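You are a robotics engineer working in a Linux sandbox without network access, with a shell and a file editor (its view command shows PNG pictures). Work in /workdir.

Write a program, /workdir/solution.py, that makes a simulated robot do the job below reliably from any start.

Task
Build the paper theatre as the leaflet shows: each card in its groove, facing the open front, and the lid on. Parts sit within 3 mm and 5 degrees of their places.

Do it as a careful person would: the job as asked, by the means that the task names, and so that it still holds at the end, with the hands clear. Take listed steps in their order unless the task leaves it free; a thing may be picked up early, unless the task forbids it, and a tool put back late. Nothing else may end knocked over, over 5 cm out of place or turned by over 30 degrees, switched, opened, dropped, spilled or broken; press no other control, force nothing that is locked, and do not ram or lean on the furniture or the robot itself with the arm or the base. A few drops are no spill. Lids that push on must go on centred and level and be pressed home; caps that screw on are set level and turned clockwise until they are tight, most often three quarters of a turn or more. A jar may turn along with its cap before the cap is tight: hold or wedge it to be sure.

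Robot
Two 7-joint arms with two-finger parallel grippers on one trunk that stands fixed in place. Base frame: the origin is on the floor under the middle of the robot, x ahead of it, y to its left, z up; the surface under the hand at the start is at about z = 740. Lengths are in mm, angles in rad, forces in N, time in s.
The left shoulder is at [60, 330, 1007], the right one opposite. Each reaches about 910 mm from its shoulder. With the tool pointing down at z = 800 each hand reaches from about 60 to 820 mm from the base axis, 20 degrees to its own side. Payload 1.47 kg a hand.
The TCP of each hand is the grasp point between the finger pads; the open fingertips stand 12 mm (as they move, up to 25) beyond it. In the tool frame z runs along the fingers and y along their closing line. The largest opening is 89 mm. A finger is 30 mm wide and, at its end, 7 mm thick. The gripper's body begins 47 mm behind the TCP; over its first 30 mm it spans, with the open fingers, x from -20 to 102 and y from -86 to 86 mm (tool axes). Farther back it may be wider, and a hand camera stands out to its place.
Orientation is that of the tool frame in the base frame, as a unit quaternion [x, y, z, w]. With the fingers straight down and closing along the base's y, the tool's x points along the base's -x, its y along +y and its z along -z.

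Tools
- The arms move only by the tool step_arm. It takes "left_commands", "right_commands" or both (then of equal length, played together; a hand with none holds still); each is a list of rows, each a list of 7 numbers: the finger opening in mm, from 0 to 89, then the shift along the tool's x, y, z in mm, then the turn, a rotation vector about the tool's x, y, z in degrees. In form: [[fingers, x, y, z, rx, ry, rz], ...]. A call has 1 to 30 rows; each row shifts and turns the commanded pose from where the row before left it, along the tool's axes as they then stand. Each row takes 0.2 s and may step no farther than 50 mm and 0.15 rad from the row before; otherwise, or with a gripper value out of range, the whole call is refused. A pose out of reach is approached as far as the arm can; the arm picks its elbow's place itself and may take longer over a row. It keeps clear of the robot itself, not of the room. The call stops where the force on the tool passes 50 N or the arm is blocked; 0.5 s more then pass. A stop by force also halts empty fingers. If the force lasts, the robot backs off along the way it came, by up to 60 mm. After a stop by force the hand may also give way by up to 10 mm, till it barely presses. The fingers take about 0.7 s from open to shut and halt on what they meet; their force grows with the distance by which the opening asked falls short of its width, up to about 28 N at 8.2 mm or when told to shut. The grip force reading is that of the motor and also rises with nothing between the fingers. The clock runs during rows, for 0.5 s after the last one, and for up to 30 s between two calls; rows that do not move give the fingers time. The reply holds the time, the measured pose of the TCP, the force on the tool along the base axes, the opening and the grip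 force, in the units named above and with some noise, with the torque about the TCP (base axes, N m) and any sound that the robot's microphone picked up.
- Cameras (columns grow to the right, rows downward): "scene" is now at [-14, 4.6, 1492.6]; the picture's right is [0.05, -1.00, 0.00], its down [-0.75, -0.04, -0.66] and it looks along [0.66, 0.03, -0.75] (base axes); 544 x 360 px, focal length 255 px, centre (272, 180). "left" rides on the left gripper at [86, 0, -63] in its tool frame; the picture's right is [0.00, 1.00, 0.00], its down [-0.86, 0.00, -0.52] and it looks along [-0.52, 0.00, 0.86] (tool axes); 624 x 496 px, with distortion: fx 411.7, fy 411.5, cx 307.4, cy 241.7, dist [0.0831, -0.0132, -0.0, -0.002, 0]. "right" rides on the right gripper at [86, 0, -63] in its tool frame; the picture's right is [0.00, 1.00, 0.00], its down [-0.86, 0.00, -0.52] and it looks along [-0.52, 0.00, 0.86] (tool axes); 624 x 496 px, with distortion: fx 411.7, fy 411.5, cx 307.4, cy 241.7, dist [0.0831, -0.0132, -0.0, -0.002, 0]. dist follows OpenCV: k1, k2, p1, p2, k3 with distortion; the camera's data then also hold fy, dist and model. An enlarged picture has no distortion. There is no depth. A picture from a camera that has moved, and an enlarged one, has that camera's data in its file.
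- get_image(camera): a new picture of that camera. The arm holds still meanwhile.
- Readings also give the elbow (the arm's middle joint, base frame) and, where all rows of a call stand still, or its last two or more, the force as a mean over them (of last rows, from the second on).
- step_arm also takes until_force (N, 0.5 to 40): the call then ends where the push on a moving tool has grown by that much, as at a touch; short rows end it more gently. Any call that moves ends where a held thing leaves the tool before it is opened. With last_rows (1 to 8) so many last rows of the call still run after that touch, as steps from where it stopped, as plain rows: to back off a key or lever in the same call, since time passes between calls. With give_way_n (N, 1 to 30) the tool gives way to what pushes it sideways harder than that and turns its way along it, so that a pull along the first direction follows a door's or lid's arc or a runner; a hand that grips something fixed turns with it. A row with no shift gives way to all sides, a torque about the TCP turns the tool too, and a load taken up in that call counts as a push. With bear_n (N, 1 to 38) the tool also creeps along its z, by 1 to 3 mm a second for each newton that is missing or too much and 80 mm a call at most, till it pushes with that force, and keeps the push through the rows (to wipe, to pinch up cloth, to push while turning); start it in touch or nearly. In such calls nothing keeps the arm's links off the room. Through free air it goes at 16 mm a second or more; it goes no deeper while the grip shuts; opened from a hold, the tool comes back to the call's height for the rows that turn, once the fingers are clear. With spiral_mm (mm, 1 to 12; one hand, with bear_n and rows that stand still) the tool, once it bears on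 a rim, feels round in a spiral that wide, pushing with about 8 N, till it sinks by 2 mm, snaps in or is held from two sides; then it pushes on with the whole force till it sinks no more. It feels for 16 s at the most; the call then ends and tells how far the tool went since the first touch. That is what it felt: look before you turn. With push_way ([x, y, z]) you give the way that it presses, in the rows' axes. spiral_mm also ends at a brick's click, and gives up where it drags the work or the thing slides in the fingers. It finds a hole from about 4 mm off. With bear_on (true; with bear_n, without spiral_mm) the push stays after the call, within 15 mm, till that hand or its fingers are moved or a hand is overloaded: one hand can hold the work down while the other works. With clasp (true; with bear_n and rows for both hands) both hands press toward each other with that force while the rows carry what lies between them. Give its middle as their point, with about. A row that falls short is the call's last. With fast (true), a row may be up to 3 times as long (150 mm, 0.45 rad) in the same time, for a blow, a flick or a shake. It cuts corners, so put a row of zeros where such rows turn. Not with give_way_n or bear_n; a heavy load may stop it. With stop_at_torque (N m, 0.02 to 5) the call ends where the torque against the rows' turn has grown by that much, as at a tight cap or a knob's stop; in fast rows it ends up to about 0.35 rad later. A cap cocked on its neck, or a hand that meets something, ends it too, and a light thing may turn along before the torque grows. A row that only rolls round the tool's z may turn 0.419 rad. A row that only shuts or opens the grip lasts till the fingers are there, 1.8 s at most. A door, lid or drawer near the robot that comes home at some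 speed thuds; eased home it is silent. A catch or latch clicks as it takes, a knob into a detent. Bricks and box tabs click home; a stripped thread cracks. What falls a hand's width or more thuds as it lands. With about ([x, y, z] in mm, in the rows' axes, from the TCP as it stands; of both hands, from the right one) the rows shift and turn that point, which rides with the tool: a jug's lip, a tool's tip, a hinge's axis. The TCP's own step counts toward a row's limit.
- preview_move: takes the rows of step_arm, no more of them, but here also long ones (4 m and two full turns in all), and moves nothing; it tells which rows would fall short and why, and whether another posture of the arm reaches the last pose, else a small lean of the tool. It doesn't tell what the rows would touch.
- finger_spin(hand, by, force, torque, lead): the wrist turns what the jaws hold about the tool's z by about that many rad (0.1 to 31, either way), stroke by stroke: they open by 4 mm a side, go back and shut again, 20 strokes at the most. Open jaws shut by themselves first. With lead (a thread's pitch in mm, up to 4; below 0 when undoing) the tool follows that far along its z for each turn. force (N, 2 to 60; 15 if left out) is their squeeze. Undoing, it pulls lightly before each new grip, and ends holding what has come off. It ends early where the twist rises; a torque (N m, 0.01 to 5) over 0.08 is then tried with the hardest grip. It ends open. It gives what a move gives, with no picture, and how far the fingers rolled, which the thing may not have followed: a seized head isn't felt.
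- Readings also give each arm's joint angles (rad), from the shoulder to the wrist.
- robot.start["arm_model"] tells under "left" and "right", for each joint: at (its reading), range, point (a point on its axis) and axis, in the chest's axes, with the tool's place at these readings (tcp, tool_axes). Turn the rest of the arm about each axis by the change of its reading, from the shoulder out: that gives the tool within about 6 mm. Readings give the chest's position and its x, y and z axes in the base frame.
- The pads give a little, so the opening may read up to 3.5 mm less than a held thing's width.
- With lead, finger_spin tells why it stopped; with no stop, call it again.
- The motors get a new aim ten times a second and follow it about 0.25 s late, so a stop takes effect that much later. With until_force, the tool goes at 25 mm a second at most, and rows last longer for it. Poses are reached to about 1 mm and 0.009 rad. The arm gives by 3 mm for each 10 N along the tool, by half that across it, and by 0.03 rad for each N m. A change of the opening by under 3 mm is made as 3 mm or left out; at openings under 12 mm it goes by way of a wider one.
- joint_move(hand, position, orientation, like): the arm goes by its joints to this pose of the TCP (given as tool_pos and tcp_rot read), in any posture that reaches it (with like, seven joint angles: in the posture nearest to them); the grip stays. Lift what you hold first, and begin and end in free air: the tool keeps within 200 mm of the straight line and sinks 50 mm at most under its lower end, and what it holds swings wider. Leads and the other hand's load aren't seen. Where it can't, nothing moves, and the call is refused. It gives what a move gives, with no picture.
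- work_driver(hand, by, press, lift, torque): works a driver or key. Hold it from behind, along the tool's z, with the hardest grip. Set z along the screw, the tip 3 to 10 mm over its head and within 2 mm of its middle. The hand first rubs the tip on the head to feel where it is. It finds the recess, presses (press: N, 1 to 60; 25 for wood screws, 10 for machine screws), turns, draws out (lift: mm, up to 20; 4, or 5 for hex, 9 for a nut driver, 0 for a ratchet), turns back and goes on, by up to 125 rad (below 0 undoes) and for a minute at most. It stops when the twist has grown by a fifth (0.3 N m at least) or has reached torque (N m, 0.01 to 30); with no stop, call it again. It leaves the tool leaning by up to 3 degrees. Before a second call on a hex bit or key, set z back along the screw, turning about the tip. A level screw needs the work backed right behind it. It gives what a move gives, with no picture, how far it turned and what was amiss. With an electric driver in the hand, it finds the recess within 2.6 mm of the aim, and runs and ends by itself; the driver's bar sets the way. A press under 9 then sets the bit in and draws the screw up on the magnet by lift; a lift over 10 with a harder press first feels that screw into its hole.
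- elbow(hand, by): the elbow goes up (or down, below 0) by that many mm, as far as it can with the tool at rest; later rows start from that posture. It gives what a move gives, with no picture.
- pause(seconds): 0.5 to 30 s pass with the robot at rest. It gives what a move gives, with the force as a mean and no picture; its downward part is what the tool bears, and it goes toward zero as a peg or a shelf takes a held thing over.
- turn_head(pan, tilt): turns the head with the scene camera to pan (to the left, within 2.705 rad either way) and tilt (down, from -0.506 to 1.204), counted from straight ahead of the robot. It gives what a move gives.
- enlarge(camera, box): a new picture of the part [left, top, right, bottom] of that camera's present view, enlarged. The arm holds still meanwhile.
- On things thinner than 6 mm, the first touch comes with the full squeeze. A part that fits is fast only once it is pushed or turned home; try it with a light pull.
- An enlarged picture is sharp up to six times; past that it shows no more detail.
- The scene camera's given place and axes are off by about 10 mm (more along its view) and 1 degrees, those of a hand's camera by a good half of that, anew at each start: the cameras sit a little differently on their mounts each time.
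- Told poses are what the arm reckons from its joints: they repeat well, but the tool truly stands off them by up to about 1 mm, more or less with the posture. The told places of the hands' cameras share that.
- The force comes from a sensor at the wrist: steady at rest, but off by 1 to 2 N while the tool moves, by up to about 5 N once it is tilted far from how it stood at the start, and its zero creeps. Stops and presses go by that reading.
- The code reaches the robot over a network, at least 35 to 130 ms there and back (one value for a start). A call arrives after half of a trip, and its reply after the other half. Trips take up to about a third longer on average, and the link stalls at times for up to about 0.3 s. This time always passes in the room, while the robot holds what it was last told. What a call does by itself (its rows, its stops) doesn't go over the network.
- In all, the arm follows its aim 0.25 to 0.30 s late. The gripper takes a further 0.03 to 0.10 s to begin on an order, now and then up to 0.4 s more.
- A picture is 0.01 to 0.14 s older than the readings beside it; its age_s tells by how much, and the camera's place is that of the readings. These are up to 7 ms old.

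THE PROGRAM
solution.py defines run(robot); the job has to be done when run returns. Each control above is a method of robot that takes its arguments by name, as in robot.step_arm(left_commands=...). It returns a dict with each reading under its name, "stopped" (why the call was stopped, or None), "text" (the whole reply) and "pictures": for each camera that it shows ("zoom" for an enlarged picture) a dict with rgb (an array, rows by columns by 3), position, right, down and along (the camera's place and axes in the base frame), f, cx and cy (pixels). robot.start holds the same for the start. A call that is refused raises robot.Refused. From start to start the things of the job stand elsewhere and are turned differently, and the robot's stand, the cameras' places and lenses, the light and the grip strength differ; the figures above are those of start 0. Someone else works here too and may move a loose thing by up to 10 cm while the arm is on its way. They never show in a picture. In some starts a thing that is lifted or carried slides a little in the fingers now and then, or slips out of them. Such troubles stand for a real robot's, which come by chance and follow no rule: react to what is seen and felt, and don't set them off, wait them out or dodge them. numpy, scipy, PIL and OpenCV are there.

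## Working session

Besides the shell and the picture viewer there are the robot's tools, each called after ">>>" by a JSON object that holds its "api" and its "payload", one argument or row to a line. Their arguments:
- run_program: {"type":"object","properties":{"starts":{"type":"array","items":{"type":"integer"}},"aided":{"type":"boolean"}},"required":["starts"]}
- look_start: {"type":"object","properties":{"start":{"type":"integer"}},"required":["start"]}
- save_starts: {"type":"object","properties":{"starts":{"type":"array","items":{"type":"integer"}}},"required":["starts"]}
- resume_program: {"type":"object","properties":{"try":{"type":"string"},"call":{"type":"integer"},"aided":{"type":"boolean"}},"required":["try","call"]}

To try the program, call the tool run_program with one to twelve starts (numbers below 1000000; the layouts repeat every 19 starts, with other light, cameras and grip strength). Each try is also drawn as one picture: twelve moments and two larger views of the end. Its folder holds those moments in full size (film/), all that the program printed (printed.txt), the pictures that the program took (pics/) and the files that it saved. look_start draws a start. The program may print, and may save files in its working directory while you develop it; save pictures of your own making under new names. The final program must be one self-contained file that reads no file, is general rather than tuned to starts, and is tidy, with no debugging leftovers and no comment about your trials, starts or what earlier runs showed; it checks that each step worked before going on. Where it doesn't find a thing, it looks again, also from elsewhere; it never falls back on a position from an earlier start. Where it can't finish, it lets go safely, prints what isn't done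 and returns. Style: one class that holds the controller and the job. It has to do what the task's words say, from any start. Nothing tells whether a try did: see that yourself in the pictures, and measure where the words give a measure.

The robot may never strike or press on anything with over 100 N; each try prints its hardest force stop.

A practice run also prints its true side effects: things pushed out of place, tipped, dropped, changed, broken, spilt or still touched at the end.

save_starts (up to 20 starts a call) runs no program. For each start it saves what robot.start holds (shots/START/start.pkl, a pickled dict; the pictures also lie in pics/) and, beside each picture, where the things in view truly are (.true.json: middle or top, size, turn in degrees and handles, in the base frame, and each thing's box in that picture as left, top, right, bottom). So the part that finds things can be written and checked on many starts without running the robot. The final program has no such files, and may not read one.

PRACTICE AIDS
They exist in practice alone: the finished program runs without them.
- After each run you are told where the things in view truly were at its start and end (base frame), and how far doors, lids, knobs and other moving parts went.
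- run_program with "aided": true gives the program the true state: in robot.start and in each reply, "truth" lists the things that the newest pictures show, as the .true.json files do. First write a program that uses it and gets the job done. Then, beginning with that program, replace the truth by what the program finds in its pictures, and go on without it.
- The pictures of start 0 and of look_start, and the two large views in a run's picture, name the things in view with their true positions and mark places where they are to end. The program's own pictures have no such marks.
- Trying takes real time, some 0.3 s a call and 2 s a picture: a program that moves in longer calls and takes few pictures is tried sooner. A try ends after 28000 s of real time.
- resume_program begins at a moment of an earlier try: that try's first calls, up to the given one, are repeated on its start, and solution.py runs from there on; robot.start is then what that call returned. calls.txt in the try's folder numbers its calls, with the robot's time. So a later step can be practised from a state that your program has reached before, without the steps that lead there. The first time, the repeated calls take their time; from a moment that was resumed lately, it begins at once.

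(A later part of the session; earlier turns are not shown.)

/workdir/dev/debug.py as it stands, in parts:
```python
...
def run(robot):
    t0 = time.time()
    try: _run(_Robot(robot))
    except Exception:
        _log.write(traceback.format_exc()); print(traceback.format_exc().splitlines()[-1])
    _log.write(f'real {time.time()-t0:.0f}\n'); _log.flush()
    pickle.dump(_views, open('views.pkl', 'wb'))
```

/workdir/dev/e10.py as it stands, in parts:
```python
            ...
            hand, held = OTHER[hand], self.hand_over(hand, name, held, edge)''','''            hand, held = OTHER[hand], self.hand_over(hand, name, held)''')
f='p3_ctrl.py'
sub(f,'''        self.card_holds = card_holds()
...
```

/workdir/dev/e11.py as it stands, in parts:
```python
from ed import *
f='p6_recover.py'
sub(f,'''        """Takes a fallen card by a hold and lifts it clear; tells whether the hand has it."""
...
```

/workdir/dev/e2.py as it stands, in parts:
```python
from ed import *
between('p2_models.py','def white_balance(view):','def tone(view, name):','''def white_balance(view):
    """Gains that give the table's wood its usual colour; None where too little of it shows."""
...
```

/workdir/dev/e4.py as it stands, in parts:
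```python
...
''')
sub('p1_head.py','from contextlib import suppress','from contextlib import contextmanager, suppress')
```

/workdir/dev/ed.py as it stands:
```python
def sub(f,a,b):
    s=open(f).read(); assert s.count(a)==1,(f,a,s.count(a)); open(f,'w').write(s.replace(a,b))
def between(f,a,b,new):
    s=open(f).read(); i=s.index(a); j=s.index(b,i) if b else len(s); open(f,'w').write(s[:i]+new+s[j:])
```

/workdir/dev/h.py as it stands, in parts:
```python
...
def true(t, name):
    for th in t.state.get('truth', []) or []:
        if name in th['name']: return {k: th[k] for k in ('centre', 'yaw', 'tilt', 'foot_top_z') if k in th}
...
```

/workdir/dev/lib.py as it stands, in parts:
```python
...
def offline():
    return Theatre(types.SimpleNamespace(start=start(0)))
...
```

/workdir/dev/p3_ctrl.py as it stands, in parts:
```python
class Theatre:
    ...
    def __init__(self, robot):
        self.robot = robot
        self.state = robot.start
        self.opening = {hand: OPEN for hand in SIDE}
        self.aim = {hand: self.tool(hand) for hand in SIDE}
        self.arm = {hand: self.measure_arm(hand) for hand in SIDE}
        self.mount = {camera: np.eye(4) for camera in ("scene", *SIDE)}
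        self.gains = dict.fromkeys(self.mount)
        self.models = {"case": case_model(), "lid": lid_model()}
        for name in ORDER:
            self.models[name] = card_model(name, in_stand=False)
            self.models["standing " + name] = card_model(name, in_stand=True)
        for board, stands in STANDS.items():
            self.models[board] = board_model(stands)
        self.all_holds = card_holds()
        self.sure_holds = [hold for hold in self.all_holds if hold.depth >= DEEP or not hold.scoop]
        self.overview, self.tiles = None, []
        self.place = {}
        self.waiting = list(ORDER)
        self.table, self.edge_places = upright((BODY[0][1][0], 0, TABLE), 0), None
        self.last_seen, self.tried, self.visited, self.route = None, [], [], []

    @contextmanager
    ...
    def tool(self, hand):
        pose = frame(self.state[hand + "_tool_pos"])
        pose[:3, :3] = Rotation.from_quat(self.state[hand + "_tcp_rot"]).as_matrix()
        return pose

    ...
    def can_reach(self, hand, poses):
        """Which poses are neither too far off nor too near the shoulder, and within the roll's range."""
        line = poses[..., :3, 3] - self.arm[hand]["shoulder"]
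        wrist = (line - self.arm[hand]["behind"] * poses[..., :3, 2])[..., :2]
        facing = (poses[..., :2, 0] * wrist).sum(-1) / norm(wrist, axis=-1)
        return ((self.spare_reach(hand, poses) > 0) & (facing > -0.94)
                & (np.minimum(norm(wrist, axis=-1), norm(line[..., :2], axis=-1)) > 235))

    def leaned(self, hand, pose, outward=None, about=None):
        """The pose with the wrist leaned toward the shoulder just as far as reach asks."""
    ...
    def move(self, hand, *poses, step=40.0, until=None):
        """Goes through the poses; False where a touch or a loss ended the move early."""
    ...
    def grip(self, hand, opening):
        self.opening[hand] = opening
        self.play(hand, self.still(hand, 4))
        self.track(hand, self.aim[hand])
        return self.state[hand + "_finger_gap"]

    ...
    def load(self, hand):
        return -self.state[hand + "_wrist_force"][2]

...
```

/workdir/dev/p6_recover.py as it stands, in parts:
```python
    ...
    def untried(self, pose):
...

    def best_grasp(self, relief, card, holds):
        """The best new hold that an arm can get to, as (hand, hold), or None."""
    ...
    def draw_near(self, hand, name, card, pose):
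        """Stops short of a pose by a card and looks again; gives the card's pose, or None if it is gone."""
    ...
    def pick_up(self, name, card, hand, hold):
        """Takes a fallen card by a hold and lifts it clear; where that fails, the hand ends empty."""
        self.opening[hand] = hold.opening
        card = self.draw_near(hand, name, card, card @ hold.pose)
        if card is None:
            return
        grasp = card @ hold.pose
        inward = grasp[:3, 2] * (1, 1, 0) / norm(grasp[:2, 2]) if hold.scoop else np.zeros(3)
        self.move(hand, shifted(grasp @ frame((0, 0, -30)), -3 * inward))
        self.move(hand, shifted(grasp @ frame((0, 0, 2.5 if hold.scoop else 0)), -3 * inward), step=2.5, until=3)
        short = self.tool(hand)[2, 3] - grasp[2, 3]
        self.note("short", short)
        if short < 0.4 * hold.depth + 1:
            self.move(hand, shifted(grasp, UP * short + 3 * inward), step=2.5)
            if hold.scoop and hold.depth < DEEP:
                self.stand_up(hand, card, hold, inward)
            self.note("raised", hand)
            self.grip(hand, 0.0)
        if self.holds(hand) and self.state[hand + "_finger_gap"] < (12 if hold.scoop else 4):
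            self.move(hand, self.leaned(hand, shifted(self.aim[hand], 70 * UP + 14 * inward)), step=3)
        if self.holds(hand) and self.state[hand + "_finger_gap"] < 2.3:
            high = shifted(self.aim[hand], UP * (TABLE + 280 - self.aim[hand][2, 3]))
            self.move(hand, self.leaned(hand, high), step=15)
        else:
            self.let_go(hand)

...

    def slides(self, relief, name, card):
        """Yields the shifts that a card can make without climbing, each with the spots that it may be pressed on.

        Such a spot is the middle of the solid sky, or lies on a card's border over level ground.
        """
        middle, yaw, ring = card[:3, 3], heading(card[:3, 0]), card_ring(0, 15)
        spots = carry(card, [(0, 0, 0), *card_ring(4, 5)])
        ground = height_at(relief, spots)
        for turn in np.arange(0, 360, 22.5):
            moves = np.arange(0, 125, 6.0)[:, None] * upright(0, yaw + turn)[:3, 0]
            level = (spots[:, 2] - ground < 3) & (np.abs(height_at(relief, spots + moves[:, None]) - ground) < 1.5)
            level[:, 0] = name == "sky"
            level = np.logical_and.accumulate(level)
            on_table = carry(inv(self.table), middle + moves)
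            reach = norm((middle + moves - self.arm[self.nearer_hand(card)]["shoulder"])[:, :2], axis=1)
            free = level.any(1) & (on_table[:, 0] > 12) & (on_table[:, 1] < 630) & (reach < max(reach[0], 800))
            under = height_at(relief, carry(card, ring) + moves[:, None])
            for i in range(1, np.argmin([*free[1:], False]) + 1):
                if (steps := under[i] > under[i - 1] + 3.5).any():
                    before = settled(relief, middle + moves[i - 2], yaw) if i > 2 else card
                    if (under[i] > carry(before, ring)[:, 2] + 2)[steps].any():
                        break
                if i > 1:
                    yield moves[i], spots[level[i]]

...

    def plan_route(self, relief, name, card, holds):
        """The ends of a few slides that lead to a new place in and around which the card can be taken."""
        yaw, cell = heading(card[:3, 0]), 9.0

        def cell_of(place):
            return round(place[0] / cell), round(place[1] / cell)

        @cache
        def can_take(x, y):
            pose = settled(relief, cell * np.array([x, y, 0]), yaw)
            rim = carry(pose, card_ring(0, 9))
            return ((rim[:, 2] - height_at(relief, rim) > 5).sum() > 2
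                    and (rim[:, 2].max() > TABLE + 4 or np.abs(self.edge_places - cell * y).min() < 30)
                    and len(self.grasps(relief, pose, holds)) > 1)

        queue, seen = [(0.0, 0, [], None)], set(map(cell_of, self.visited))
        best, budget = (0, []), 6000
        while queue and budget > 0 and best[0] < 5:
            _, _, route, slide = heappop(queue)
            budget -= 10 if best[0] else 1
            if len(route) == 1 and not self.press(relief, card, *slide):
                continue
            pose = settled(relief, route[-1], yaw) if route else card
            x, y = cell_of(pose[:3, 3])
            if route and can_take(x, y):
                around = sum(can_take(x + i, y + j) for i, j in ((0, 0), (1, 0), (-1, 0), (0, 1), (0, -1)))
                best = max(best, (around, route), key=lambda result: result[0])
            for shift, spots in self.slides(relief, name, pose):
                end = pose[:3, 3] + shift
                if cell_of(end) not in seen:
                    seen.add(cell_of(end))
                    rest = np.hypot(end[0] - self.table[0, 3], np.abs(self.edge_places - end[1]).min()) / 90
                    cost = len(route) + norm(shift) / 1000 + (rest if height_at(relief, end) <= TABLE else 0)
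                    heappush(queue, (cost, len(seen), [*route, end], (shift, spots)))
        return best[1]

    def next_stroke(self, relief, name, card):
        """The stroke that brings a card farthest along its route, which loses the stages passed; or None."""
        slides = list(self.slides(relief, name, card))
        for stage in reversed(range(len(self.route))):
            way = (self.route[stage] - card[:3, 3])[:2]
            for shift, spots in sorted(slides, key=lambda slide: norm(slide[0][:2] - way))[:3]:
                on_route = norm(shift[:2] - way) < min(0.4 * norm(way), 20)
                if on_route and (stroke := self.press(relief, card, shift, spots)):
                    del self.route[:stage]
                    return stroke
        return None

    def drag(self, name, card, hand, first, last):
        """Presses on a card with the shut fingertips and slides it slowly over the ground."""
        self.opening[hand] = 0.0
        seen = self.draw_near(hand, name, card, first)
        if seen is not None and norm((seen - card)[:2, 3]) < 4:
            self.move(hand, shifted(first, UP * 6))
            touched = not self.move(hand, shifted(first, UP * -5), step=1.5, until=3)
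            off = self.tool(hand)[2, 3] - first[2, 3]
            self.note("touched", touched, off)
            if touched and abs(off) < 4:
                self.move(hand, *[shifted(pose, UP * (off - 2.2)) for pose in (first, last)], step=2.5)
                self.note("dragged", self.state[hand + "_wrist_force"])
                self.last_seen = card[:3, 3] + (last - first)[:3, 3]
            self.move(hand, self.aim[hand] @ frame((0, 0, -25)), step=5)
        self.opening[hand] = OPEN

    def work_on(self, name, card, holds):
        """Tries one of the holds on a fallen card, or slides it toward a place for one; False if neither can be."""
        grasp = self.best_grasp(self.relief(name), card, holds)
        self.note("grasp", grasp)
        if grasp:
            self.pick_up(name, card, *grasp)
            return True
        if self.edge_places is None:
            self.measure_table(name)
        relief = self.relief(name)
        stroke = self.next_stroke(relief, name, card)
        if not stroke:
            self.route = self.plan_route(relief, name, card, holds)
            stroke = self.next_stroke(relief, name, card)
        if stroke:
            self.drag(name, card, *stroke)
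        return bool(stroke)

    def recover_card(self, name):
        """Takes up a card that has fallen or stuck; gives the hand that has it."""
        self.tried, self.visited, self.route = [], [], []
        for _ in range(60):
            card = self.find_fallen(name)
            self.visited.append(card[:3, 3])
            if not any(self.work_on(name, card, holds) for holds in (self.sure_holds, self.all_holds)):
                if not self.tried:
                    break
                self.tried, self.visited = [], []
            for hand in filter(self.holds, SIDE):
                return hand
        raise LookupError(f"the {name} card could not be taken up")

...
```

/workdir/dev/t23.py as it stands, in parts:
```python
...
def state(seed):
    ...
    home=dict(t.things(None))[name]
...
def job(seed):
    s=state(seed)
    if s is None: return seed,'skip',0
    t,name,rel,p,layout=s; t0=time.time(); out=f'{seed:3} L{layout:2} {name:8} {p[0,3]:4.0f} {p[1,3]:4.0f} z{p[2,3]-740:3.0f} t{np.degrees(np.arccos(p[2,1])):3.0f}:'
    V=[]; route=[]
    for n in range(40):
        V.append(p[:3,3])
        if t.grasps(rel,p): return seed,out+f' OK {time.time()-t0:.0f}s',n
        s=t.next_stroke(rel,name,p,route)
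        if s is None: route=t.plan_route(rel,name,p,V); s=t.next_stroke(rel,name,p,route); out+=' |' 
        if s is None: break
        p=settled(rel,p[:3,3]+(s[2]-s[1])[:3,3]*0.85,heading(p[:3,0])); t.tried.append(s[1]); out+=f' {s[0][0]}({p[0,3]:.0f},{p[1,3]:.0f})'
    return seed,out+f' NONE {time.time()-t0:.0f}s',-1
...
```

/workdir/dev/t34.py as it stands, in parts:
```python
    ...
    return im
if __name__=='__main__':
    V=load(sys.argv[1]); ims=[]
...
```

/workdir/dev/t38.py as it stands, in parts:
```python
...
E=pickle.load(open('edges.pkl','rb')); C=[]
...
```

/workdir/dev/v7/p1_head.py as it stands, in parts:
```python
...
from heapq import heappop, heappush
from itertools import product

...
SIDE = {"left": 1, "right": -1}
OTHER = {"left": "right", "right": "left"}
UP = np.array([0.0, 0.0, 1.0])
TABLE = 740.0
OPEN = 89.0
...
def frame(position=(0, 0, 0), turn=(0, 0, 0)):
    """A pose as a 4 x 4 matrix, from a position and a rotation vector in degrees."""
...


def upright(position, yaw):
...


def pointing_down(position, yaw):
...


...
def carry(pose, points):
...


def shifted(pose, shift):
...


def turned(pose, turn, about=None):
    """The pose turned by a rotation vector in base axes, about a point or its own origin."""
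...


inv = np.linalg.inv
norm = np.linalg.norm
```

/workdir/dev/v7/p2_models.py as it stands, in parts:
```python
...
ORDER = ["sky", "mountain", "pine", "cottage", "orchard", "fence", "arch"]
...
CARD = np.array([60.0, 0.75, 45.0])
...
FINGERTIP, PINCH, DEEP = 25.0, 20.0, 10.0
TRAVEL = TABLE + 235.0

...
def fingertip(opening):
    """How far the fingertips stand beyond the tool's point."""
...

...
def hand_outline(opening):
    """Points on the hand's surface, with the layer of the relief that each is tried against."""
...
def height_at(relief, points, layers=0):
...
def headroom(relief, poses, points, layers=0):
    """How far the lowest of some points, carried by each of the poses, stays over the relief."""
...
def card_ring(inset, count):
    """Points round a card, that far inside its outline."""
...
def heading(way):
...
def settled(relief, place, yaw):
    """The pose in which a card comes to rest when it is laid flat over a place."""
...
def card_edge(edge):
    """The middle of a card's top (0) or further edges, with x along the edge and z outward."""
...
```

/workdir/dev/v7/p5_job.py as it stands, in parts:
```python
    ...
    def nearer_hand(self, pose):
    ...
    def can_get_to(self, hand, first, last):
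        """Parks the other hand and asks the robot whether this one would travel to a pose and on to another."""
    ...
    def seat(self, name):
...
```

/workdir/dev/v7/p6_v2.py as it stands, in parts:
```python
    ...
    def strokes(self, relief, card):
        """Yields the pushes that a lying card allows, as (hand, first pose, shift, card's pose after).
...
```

```bash
cd /workdir/dev; cat > e12.py <<'P'
from ed import *
f='p6_recover.py'
between(f,'    def slides(','    def plan_route(','''    def push_spot(self, relief, card, turn, moves):
        """Where open fingertips stand behind a card to push it, which way they face, and for which of its moves."""
        quarter = round(turn / 90)
        skew = np.radians(turn - 90 * quarter)
        half, wide = CARD[[2, 0] if quarter % 2 else [0, 2]]
        rear = card @ card_edge(quarter - 1) @ frame((np.clip(half * np.tan(skew), 28 - wide, wide - 28), 0, 0))
        feet = carry(rear, list(product((-PUSH_GAP / 2 - 3, PUSH_GAP / 2 + 3), [0], (SLACK + 2, 20, 35))))
        ground = height_at(relief, feet + moves[:, None]).max(1)
        borne = height_at(relief, carry(card, card_ring(5, 9)) + moves[:, None]).max(1) > ground[0] - 1
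        fits = abs(skew) < 0.5 and card[2, 1] > 0.94 and ground[0] < rear[2, 3] - abs(rear[2, 0]) * PUSH_GAP / 2 + 2
        way = upright(0, heading(-rear[:3, 2]))[:3, 0]
        spot = np.array([*rear[:2, 3], ground[0] - 1]) - SLACK * way
        return spot, way, np.logical_and.accumulate(fits & (ground < ground[0] + 1) & np.roll(borne, 1).clip(moves[:, 0] == 0))

    def slides(self, relief, name, card):
        """Yields the shifts that a card can make without climbing, each with the touches that bring it about.

        A touch is the fingers' opening, their spot and their way. Open fingers push from behind; shut ones
        press on the middle of the solid sky, or on a card's border over level ground.
        """
        middle, yaw, ring = card[:3, 3], heading(card[:3, 0]), card_ring(0, 15)
        spots = carry(card, [(0, 0, 0), *card_ring(4, 5)])
        ground = height_at(relief, spots)
        for turn in np.arange(0, 360, 22.5):
            way = upright(0, yaw + turn)[:3, 0]
            if any(norm(middle - place) < 6 and way @ other > 0.97 for place, other in self.strokes):
                continue
            moves = np.arange(0, 125, 6.0)[:, None] * way
            *behind, pushed = self.push_spot(relief, card, turn, moves)
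            level = (spots[:, 2] - ground < 3) & (np.abs(height_at(relief, spots + moves[:, None]) - ground) < 1.5)
            level[:, 0] = name == "sky"
            level = np.logical_and.accumulate(level)
            on_table = carry(inv(self.table), middle + moves)
            reach = norm((middle + moves - self.arm[self.nearer_hand(card)]["shoulder"])[:, :2], axis=1)
            free = (pushed | level.any(1)) & (on_table[:, 0] > 18) & (on_table[:, 1] < 630)
            free &= reach < max(reach[0], 800)
            under = height_at(relief, carry(card, ring) + moves[:, None])
            for i in range(1, np.argmin([*free[1:], False]) + 1):
                if (steps := under[i] > under[i - 1] + 3.5).any():
                    before = settled(relief, middle + moves[i - 2], yaw) if i > 2 else card
                    if (under[i] > carry(before, ring)[:, 2] + 2)[steps].any():
                        break
                if i > 1:
                    yield moves[i], [(PUSH_GAP, *behind)] if pushed[i] else [], spots[level[i]]

    def press(self, relief, card, shift, pushes, spots):
        """A hand, its opening and the poses between which its fingertips slide a card; or None."""
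        along = np.abs(card[:3, [0, 2]].T @ shift) / norm(shift)
        local = np.abs(carry(inv(card), spots))[:, [0, 2]] > CARD[[0, 2]] - 5
        order = np.argsort((spots - card[:3, 3]) @ shift / norm(shift) + 150 * local @ along)
        touches, near = pushes + [(0.0, spot, shift) for spot in spots[order]], self.nearer_hand(card)
        for (opening, spot, way), hand in product(touches, (near, OTHER[near])):
            tip = list(product((-15, 15), (-opening / 2 - 6.5, opening / 2 + 6.5), [fingertip(opening)]))
            for roll in (0, 180) if opening else (0, 180, 90, 270, 45, 135, 225, 315):
                with suppress(RuntimeError):
                    pose, stroke, outward = pointing_down(spot + UP * FINGERTIP, heading(way) + roll), shift, None
                    if opening:
                        pose, stroke, outward = turned(pose, 3 * np.cross(UP, way)), shift + SLACK * way, -way
                    pose = max((self.leaned(hand, shifted(pose, end), outward) for end in (0, stroke)),
                               key=lambda end: end[2, 2])
                    corners = carry(pose, tip)
                    lowest = corners[corners[:, 2] < corners[:, 2].min() + 1].mean(0)
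                    poses = np.array([shifted(pose, at + UP - lowest) for at in np.linspace(spot, spot + stroke, 12)])
                    if (pose[2, 2] < -0.82 and (opening or self.untried(poses[0]))
                            and (headroom(relief, poses, *hand_outline(opening)) > -1).all()
                            and self.can_reach(hand, shifted(poses, pose[:3, 2] * -8)).all()
                            and (hand == near or self.can_get_to(hand, poses[0], poses[-1]))):
                        return hand, opening, poses[0], poses[-1]
        return None

''')
sub(f,'''        queue, seen = [(0.0, 0, [], None)], set(map(cell_of, self.visited))
        best, budget = (0, []), 6000
        while queue and budget > 0 and best[0] < 5:
            _, _, route, slide = heappop(queue)
            budget -= 10 if best[0] else 1
            if len(route) == 1 and not self.press(relief, card, *slide):
                continue
            pose = settled(relief, route[-1], yaw) if route else card
            x, y = cell_of(pose[:3, 3])
''','''        queue, least = [(0.0, 0, 0, [], None)], dict.fromkeys(map(cell_of, self.visited), 0)
        best, budget, numbers = (0, []), 6000, count(1)
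        while queue and budget > 0 and best[0] < 5:
            _, _, spent, route, slide = heappop(queue)
            budget -= 10 if best[0] else 1
            if len(route) == 1 and not self.press(relief, card, *slide):
                continue
            pose = settled(relief, route[-1], yaw) if route else card
            x, y = cell_of(pose[:3, 3])
''')
sub(f,'''            for shift, spots in self.slides(relief, name, pose):
                end = pose[:3, 3] + shift
                if cell_of(end) not in seen:
                    seen.add(cell_of(end))
                    rest = np.hypot(end[0] - self.table[0, 3], np.abs(self.edge_places - end[1]).min()) / 90
                    cost = len(route) + norm(shift) / 1000 + (rest if height_at(relief, end) <= TABLE else 0)
                    heappush(queue, (cost, len(seen), [*route, end], (shift, spots)))
''','''            for shift, pushes, spots in self.slides(relief, name, pose):
                end, cost = pose[:3, 3] + shift, spent + (1 if pushes else 3)
                if cost < least.get(cell_of(end), np.inf):
                    least[cell_of(end)] = cost
                    rest = np.hypot(end[0] - self.table[0, 3], np.abs(self.edge_places - end[1]).min()) / 90
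                    rank = cost + norm(shift) / 1000 + (rest if height_at(relief, end) <= TABLE else 0)
                    heappush(queue, (rank, next(numbers), cost, [*route, end], (shift, pushes, spots)))
''')
sub(f,'''            for shift, spots in sorted(slides, key=lambda slide: norm(slide[0][:2] - way))[:3]:
                on_route = norm(shift[:2] - way) < min(0.4 * norm(way), 20)
                if on_route and (stroke := self.press(relief, card, shift, spots)):
''','''            on_route = [slide for slide in slides if norm(slide[0][:2] - way) < min(0.4 * norm(way), 20)]
            for slide in sorted(on_route, key=lambda slide: norm(slide[0][:2] - way) - 10 * len(slide[1]))[:3]:
                if stroke := self.press(relief, card, *slide):
''')
between(f,'    def drag(','    def work_on(','''    def drag(self, name, card, hand, opening, first, last):
        """Sets the fingertips down on or behind a card and slides it slowly over the ground."""
        self.opening[hand], shift = opening, (last - first)[:3, 3]
        self.strokes.append((card[:3, 3], shift / norm(shift)))
        seen = self.draw_near(hand, name, card, first)
        if seen is not None and norm((seen - card)[:2, 3]) < 4:
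            self.move(hand, shifted(first, UP * 6))
            touched = not self.move(hand, shifted(first, UP * -5), step=1.5, until=3)
            off = self.tool(hand)[2, 3] - first[2, 3]
            self.note("touched", touched, off, opening)
            if touched and abs(off) < 4:
                self.move(hand, shifted(first, UP * (off - 2.2)))
                self.move(hand, shifted(last, UP * (off - 2.2)), step=3, until=8)
                self.note("dragged", self.state[hand + "_wrist_force"])
                self.last_seen = card[:3, 3] + shift
            clear = shifted(self.aim[hand], UP * 8)
            self.move(hand, clear, clear @ frame((0, 0, -20)), step=5)
        self.opening[hand] = OPEN

''')
sub(f,'''        self.tried, self.visited, self.route = [], [], []
''','''        self.tried, self.strokes, self.visited, self.route = [], [], [], []
''')
sub(f,'''self.tried, self.visited = [], []''','''self.tried, self.strokes, self.visited = [], [], []''')
sub('p3_ctrl.py','''        self.last_seen, self.tried, self.visited, self.route = None, [], [], []
''','''        self.last_seen = None
        self.tried, self.strokes, self.visited, self.route = [], [], [], []
''')
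sub('p1_head.py','from itertools import product','from itertools import count, product')
sub('p2_models.py','''TRAVEL = TABLE''','''PUSH_GAP, SLACK = 40.0, 5.0
TRAVEL = TABLE''')
sub(f,'''            self.note("raised", hand)
            self.grip(hand, 0.0)
''','''            self.note("raised", hand)
            self.grip(hand, 0.0)
            self.move(hand, shifted(self.aim[hand], 9 * UP + 2 * inward), step=3)
''')
sub(f,'''70 * UP + 14 * inward''','''60 * UP + 12 * inward''')
P
python3 e12.py; grep -n "count" p*_*.py | grep -v "_old\|_v[0-9]" | head -30; cat t38.py
```

```text
p1_head.py:6:from itertools import count, product
p2_models.py:53:def line(start, end, count):
p2_models.py:54:    return np.linspace(start, end, 2 * count + 1)[1::2]
p2_models.py:59:    points = np.vstack([line(a, b, count) for a, b, count, _ in edges])
p2_models.py:60:    counts = [edge[2] for edge in edges]
p2_models.py:61:    along = np.repeat([np.subtract(b, a) / norm(np.subtract(b, a)) for a, b, _, _ in edges], counts, 0)
p2_models.py:62:    toward = np.repeat([np.zeros(3) if edge[3] is None else edge[3] for edge in edges], counts, 0)
p2_models.py:94:def slab_model(half, middle, counts, outward, **rest):
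p2_models.py:97:    for axis, count in enumerate(counts):
p2_models.py:101:            edges.append((middle + (out - along) * half, middle + (out + along) * half, count, out * outward))
p2_models.py:102:            faces += [(a * first, b * second)] * count
p2_models.py:106:def rectangle(x, y, count):
p2_models.py:108:    return np.vstack([line(corners[i - 1], corners[i], count) for i in range(4)])
p2_models.py:291:    for reach, count in zip(np.geomspace(16, 1, 36), np.geomspace(600, 30, 36).astype(int)):
p2_models.py:292:        chosen = np.argsort(cost(places, turns))[:count]
p2_models.py:293:        noise = random.normal(size=(count, 24, 6)) * random.uniform(0, reach, (count, 24, 1))
p2_models.py:295:        swings = Rotation.from_rotvec(noise[..., 3:].reshape(-1, 3) / 50).as_matrix().reshape(count, 24, 3, 3)
p2_models.py:297:        best = np.arange(count), cost(places, turns).argmin(1)
p2_models.py:347:def card_ring(inset, count):
p2_models.py:349:    return rectangle(CARD[0] - inset, CARD[2] - inset, count)[:, [0, 2, 1]]
p3_ctrl.py:82:        """Position, tilt, yaw and wrist roll; the yaw is counted on through the roll's range."""
p3_ctrl.py:102:            count = int(np.ceil(max(norm(way[:3]) / step, (norm(way[3:6]) + abs(way[6])) / turn, 1)))
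p3_ctrl.py:103:            for i in range(1, count + 1):
p3_ctrl.py:104:                at = start + way * i / count
p3_ctrl.py:120:    def still(self, hand, count=2):
p3_ctrl.py:121:        return [[self.opening[hand], 0, 0, 0, 0, 0, 0]] * count
p6_recover.py:308:        best, budget, numbers = (0, []), 6000, count(1)
# collect landing cases: first find_fallen after every drop
from lib import *
E=pickle.load(open('edges.pkl','rb')); C=[]
for f in sorted(glob.glob('/workdir/runs/0*/log.txt')):
    run=f.split('/')[-2]
    if run[:3] not in('036','038','049','050','051','063','067','070'): continue
    lines=open(f).read().splitlines(); L=None; new=True
    for l in lines:
        w=l.split()
        if len(w)<4: continue
        if w[2]=='pick_up' and w[-1]=='True' or w[2]=='card_is_seated' and w[-1]=='True': new=True
        if w[2]=='find_fallen' and '<' in l and new:
            new=False
            if L is None: L=pickle.load(open(f'/workdir/runs/{run}/views.pkl','rb'))
            after=[v for v in L if v['st']['t']>float(w[0])] or L[-1:]
            p=[float(x) for x in l[l.rindex('<')+1:-1].split()]
            edge=None
            if run in E:
                t=offline(); P=[]
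                for h in SIDE:
                    q=E[run][h]; t.mount=q['mount']; P.append(t.table_edge(mk(t,dict(q,pic=dict(q['pic'],rgb=cv2.imdecode(q['pic']['rgb'],1)))),SIDE[h]))
                edge=np.median(np.vstack(P)[:,0])
            if len(after[0]['place'])==4: C.append(dict(run=run,call=w[1],name=w[3],card=frame(p[:3],p[3:]),place=after[0]['place'],edge=edge or 200.))
pickle.dump(C,open('landings.pkl','wb')); print(len(C))
```

```bash
cd /workdir/dev; cat > e13.py <<'P'
from ed import *
f='p6_recover.py'
sub('p1_head.py','from itertools import count, product','from itertools import product')
sub(f,'''queue, least = [(0.0, 0, 0, [], None)]''','''queue, least = [(0.0, 0, (), [], None)]''')
sub(f,'''best, budget, numbers = (0, []), 6000, count(1)''','''best, budget = (0, []), 6000''')
sub(f,'''_, _, spent, route, slide = heappop''','''_, spent, _, route, slide = heappop''')
sub(f,'''(rank, next(numbers), cost, [*route''','''(rank, cost, cell_of(end), [*route''')
sub(f,'''carry(card, card_ring(5, 9)) + moves[:, None]).max(1) > ground[0] - 1''','''carry(card, card_ring(-4, 9)) + moves[:, None]).max(1) > ground[0] - 1''')
sub(f,''' & np.roll(borne, 1).clip(moves[:, 0] == 0))''',''' & borne)''')
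sub('t38.py',"'070')","'070','074')")
sub('t38.py',"""            if run in E:
                t=offline(); P=[]
                for h in SIDE:
                    q=E[run][h];""","""            if run.replace('074','070') in E:
                t=offline(); P=[]
                for h in SIDE:
                    q=E[run.replace('074','070')][h];""")
P
python3 e13.py; python3 t38.py; cat > t39.py <<'P'
from lib import *
import sys
from multiprocessing import Pool
def setup(c):
    t=offline(); t.place=dict(c['place']); t.waiting=ORDER[ORDER.index(c['name']):]
    for n in ORDER[:ORDER.index(c['name'])]: t.models['case']['boxes'].append(carry(t.seat(n),[-CARD,CARD]))
    t.can_get_to=lambda *a: True; t.table=upright((c['edge'],0,TABLE),0)
    relief=t.relief(c['name'])
    tried=[settled(relief,carry(t.table,(18,y,0)),90) for y in (-100,-50,0,50,100,550)]
    t.edge_places=np.array([card[1,3] for card in tried if t.best_grasp(relief,card,t.sure_holds)]+[600])
    return t,relief
def one(c):
    t,relief=setup(c); card=c['card']; name=c['name']
    s=f"{c['i']:3} {c['run'][:3]}_{c['run'][-3:]}{c['call']:>5} {name:8} {np.round(card[:3,3]-UP*740).astype(int)} y{heading(card[:3,0])%180:.0f} t{np.degrees(np.arccos(card[2,1])):.0f} e{c['edge']:.0f}"
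    if t.best_grasp(relief,card,t.sure_holds): return s+' GRASP'
    t0=time.time(); t.visited=[card[:3,3]]; t.route=t.plan_route(relief,name,card,t.sure_holds); s+=f' {time.time()-t0:.0f}s '
    if not t.route: return s+'NONE'
    for p in list(t.route):
        t.route=[p]; k=t.next_stroke(relief,name,card)
        s+=f" {'?' if not k else 'P' if k[1] else 'D'}({p[0]:.0f},{p[1]:.0f})"; card=settled(relief,p,heading(card[:3,0]))
    return s
L=[dict(c,i=i) for i,c in enumerate(pickle.load(open('landings.pkl','rb')))]
if __name__=='__main__':
    cv2.setNumThreads(0)
    with Pool(2) as p: R=p.map(one,[L[int(i)] for i in sys.argv[1:]] or L,1)
    print(sum('GRASP' in r for r in R),'direct of',len(R))
    for r in R:
        if 'GRASP' not in r: print(r)
P
OMP_NUM_THREADS=1 timeout 570 python3 t39.py
```

```text
105
62 direct of 105
  1 036_140 #159 cottage  [ 538 -224   17] y85 t10 e251 1s  P(504,-235)
  7 036_144 #183 mountain [496 225   7] y94 t0 e198 9s  D(416,252) P(363,359) P(310,467) P(256,574) P(219,556)
  8 038_161  #70 sky      [ 746 -221   10] y112 t12 e198 1s  D(733,-234)
 22 049_166 #129 mountain [589 175   6] y90 t0 e200 14s  P(577,148)
 24 049_167  #72 sky      [ 689 -339   19] y102 t0 e252 20s  D(686,-327)
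 28 050_168 #185 orchard  [326 249   1] y138 t0 e197 0s  P(275,358) D(314,465) P(225,546)
 29 050_169 #154 orchard  [410 285   1] y91 t1 e200 11s  P(363,396) P(251,440) D(249,554) P(219,553)
 30 050_169 #339 fence    [572   9  10] y26 t8 e200 2s  D(584,5) P(573,-0) D(576,-42)
 32 050_170 #149 pine     [424 156   4] y13 t3 e198 14s  D(493,204) D(469,208)
 36 050_172 #224 arch     [316  71   1] y105 t1 e198 13s  D(285,187) P(255,303) D(271,422) D(247,515) P(218,553)
 37 050_173  #69 sky      [ 703 -176   19] y99 t0 e248 21s  D(720,-289) D(755,-297) D(678,-309) D(560,-327) P(443,-299) P(381,-196) P(282,-172) P(274,-119)
 42 050_175 #215 arch     [317 110   1] y73 t1 e200 12s  P(326,102) P(338,103)
 43 051_181  #72 sky      [ 684 -317   19] y87 t0 e251 5s  D(744,-346)
 45 067_339  #73 sky      [ 767 -263   10] y88 t12 e196 27s  D(737,-262) D(737,-280)
 49 070_343 #204 fence    [ 544 -124   16] y90 t9 e199 2s  D(544,-195)
 50 070_343 #389 arch     [351  26   7] y88 t9 e199 14s  D(264,66) P(302,-36) D(347,63)
 51 070_344  #89 mountain [514 269   4] y97 t4 e249 8s  D(455,374) D(398,473) D(300,500) P(268,558)
 52 070_344 #228 mountain [607 254   1] y28 t0 e249 13s  P(488,242) P(470,240) D(382,312) P(328,413) P(271,519) P(268,548)
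 57 070_346 #193 orchard  [437 377   4] y89 t5 e198 5s  P(415,387) D(373,493) P(263,541) P(219,560)
 59 070_347 #289 orchard  [432 163   0] y90 t0 e301 0s  D(324,163) P(325,103)
 60 070_348  #74 sky      [ 583 -174   15] y90 t11 e200 2s  D(584,-126)
 61 070_348 #182 mountain [546 209   5] y19 t4 e200 16s  P(472,184) D(409,256) P(477,315) P(478,339)
 62 070_348 #768 fence    [544 -81  15] y77 t12 e200 0s  D(546,-93)
 64 070_349 #195 orchard  [432 218   1] y89 t0 e249 8s  P(389,330) P(345,441) P(301,553) P(271,554)
 65 070_349 #371 arch     [688 266   8] y89 t0 e249 14s  P(686,200) D(566,203) D(506,230)
 71 070_352 #215 orchard  [447 266   0] y92 t0 e253 1s  P(410,164) D(314,160) P(273,48)
 72 070_353  #73 sky      [553  26   0] y91 t0 e198 8s NONE
 74 070_354 #225 arch     [655 398   7] y83 t0 e198 13s  P(641,291) D(522,306) P(409,320) P(310,376) P(325,495) P(220,555)
 76 074_343 #204 fence    [ 539 -121   16] y92 t9 e199 2s  D(557,-120) D(565,-137) D(563,-89)
 78 074_344  #91 mountain [513 273   4] y97 t4 e249 7s  D(454,378) P(395,483) D(291,512) P(268,554)
 79 074_345 #137 cottage  [ 411 -105   14] y165 t12 e200 1s  D(418,-76)
 83 074_346 #176 orchard  [438 372   5] y89 t6 e198 6s  P(416,428) P(373,540) P(264,589) P(216,590)
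 84 074_346 #407 arch     [676 306  14] y88 t8 e198 1s  P(683,289)
 87 074_347 #252 orchard  [429 172   0] y90 t0 e301 0s  D(351,172) P(319,94)
 89 074_348  #74 sky      [ 580 -170   16] y90 t12 e200 1s  D(580,-128)
 91 074_349 #175 orchard  [427 199   1] y90 t0 e249 9s  D(382,310) P(337,421) P(291,532) P(269,542)
 92 074_349 #381 arch     [689 272   7] y88 t0 e249 21s  P(686,170) D(566,174) P(452,177) P(332,180) P(283,71) P(271,104)
 95 074_350 #201 pine     [574 394   7] y93 t0 e200 3s  D(578,405) D(536,492) D(534,546) P(426,584) P(306,578) P(221,608)
 98 074_351 #276 arch     [313 110   1] y71 t1 e200 12s  P(365,168)
100 074_352 #215 orchard  [446 276   0] y90 t0 e253 1s  P(406,182) D(306,141) P(272,58)
101 074_353  #81 sky      [516  36  44] y90 t78 e198 1s NONE
103 074_354 #202 fence    [393 -33   5] y64 t3 e198 13s  D(325,-92) P(374,-116)
104 074_354 #556 arch     [656 383   7] y84 t0 e198 12s  P(609,299) P(490,312) P(377,324) P(343,439) P(254,488) D(220,604)
```

```bash
cd /workdir/dev; cat > t40.py <<'P'
from t39 import *
def why(i,place,goal):
    c=L[i]; t,relief=setup(c); card=c['card'] if place is None else settled(relief,np.array([*place,740.]),heading(c['card'][:3,0]))
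    way=np.array(goal)-card[:2,3]
    s=min(t.slides(relief,c['name'],card),key=lambda s:norm(s[0][:2]-way)); shift,pushes,spots=s
    print(i,card[:3,3].round(),'shift',shift.round(),'push',len(pushes),'spots',len(spots))
    for opening,spot,way in pushes:
      for hand in SIDE:
        for roll in (0,180):
            tip = list(product((-15, 15), (-opening / 2 - 6.5, opening / 2 + 6.5), [fingertip(opening)]))
            pose=turned(pointing_down(spot+UP*FINGERTIP,heading(way)+roll),3*np.cross(UP,way)); stroke=shift+SLACK*way
            try: pose=max((t.leaned(hand,shifted(pose,e),-way) for e in (0,stroke)),key=lambda e:e[2,2])
            except RuntimeError: print('  ',hand,'no reach'); break
            corners=carry(pose,tip); lowest=corners[corners[:,2]<corners[:,2].min()+1].mean(0)
            poses=np.array([shifted(pose,at+UP-lowest) for at in np.linspace(spot,spot+stroke,12)])
            print('  ',hand,roll,spot.round(),'lean',np.degrees(np.arccos(-pose[2,2])).round(),'room',headroom(relief,poses,*hand_outline(opening)).min().round(1),'reach',t.can_reach(hand,shifted(poses,pose[:3,2]*-8)).astype(int))
why(92,(686,170),(566,174)); why(7,None,(416,252)); why(28,(275,358),(314,465)); why(36,None,(285,187)); why(36,(255,303),(271,422)); why(51,None,(455,374)); why(51,(455,374),(398,473)); why(59,None,(324,163)); why(74,(641,291),(522,306)); why(104,(254,488),(220,604)); why(49,None,(544,-195)); why(89,None,(580,-128))
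P
python3 t40.py
```

```text
92 [686. 170. 741.] shift [-120.    3.    0.] push 1 spots 20
   left 0 [736. 169. 739.] lean 3.0 room -662.4 reach [1 1 1 1 1 1 1 1 1 1 1 1]
   left 180 [736. 169. 739.] lean 3.0 room 0.0 reach [0 0 0 0 0 0 0 0 0 0 0 0]
   right no reach
7 [496. 225. 747.] shift [-80.  27.   0.] push 1 spots 3
   left 0 [547. 210. 745.] lean 3.0 room -2.2 reach [1 1 1 1 1 1 1 1 1 1 1 1]
   left 180 [547. 210. 745.] lean 3.0 room -2.2 reach [0 0 0 0 0 0 0 0 0 0 0 0]
   right 0 [547. 210. 745.] lean 5.0 room -1.2 reach [0 0 0 1 1 1 1 1 1 1 1 1]
   right 180 [547. 210. 745.] lean 6.0 room -1.2 reach [0 0 0 1 1 1 1 1 1 1 1 1]
28 [275. 358. 741.] shift [ 39. 107.   0.] push 1 spots 20
   left 0 [255. 308. 739.] lean 3.0 room -262.4 reach [0 0 0 0 0 0 0 0 0 0 1 1]
   left 180 [255. 308. 739.] lean 3.0 room 0.0 reach [0 0 0 0 0 0 0 0 0 0 1 1]
   right no reach
36 [316.  71. 741.] shift [-30. 116.   0.] push 1 spots 20
   left 0 [332.   8. 739.] lean 3.0 room -35.0 reach [1 1 1 1 1 1 1 1 1 1 1 1]
   left 180 [332.   8. 739.] lean 3.0 room -35.0 reach [1 1 1 1 1 1 1 1 1 1 1 1]
   right 0 [332.   8. 739.] lean 3.0 room -35.0 reach [1 1 1 1 1 1 1 1 1 1 1 1]
   right 180 [332.   8. 739.] lean 3.0 room -35.0 reach [1 1 1 1 1 1 1 1 1 1 1 1]
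36 [255. 303. 741.] shift [ 16. 119.   0.] push 1 spots 20
   left 0 [255. 236. 739.] lean 3.0 room 0.0 reach [0 0 0 0 0 0 0 0 0 0 0 0]
   left 180 [255. 236. 739.] lean 3.0 room 0.0 reach [0 0 0 0 0 0 0 0 0 0 0 0]
   right no reach
51 [514. 269. 744.] shift [-59. 104.   0.] push 1 spots 7
   left 0 [538. 207. 739.] lean 3.0 room -35.5 reach [1 1 1 1 1 1 1 1 1 1 1 1]
   left 180 [538. 207. 739.] lean 3.0 room -35.7 reach [1 1 1 1 1 1 1 1 1 1 1 1]
   right no reach
51 [455. 374. 741.] shift [-56.  99.   0.] push 1 spots 20
   left 0 [480. 312. 739.] lean 3.0 room -6.1 reach [1 1 1 1 1 1 1 1 1 1 1 1]
   left 180 [480. 312. 739.] lean 3.0 room -6.1 reach [1 1 1 1 1 1 1 1 1 1 1 1]
   right no reach
59 [432. 163. 740.] shift [-108.   -1.    0.] push 1 spots 13
   left 0 [482. 164. 739.] lean 3.0 room -50.6 reach [1 1 1 1 1 1 1 1 1 1 1 1]
   left 180 [482. 164. 739.] lean 3.0 room -50.6 reach [1 1 1 1 1 1 1 1 1 1 1 1]
   right 0 [482. 164. 739.] lean 3.0 room -50.6 reach [1 1 1 1 1 1 1 1 1 1 1 1]
   right 180 [482. 164. 739.] lean 3.0 room -50.6 reach [1 1 1 1 1 1 1 1 1 1 1 1]
74 [641. 291. 744.] shift [-119.   15.    0.] push 1 spots 14
   left 0 [691. 285. 739.] lean 3.0 room -662.4 reach [1 1 1 1 1 1 1 1 1 1 1 1]
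   left 180 [691. 285. 739.] lean 3.0 room 0.0 reach [0 0 0 0 0 0 0 0 0 0 0 0]
   right no reach
104 [254. 488. 741.] shift [-34. 115.   0.] push 1 spots 13
   left 0 [264. 422. 739.] lean 3.0 room 0.0 reach [0 0 0 0 0 0 0 1 1 1 1 1]
   left 180 [264. 422. 739.] lean 3.0 room 0.0 reach [0 0 0 0 0 0 0 1 1 1 1 1]
   right no reach
49 [ 544. -124.  756.] shift [  0. -72.  -0.] push 0 spots 3
89 [ 580. -170.  756.] shift [-0. 42.  0.] push 0 spots 8
```

```bash
cd /workdir/dev; python3 - <<'P'
import json,glob
for s in range(19):
    tr={}
    for f in glob.glob(f'/workdir/shots/{s}/pics/*.true.json')+glob.glob(f'/workdir/shots/{400+(s-400)%19}/pics/*.true.json')+glob.glob(f'/workdir/shots/{419+(s-419)%19}/pics/*.true.json'):
        for th in json.load(open(f))['things']:
            tr[th['name']+(str(th['centre'][1]>0) if 'board' in th['name'] else '')]=th
    L=tr.get('paper theatre leaflet'); B=[v['centre'][:2] for k,v in tr.items() if 'board' in k]
    print(s,B,L and {k:L[k] for k in L if k not in('name','box')})
P
```

```text
0 [[609.0, -253.0], [657.0, 315.0]] None
1 [[611.0, 358.0], [557.0, -221.0]] None
2 [[624.0, -117.0], [642.0, 468.0]] None
3 [[565.0, -188.0], [618.0, 366.0]] None
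4 [[616.0, 381.0], [589.0, -200.0]] None
5 [[703.0, -222.0]] None
6 [[604.0, 382.0], [592.0, -221.0]] None
7 [[658.0, 376.0], [614.0, -215.0]] None
8 [[596.0, -213.0], [599.0, 358.0]] None
9 [[589.0, 344.0], [571.0, -217.0]] None
10 [[646.0, 331.0], [619.0, -245.0]] None
11 [[596.0, 353.0], [608.0, -185.0]] None
12 [[593.0, -121.0]] None
13 [[649.0, -264.0], [660.0, 329.0]] None
14 [[669.0, -300.0]] None
15 [[649.0, 300.0], [609.0, -282.0]] None
16 [[607.0, -187.0], [608.0, 380.0]] None
17 [[597.0, -187.0], [603.0, 374.0]] None
18 [[593.0, -237.0], [618.0, 340.0]] None
```

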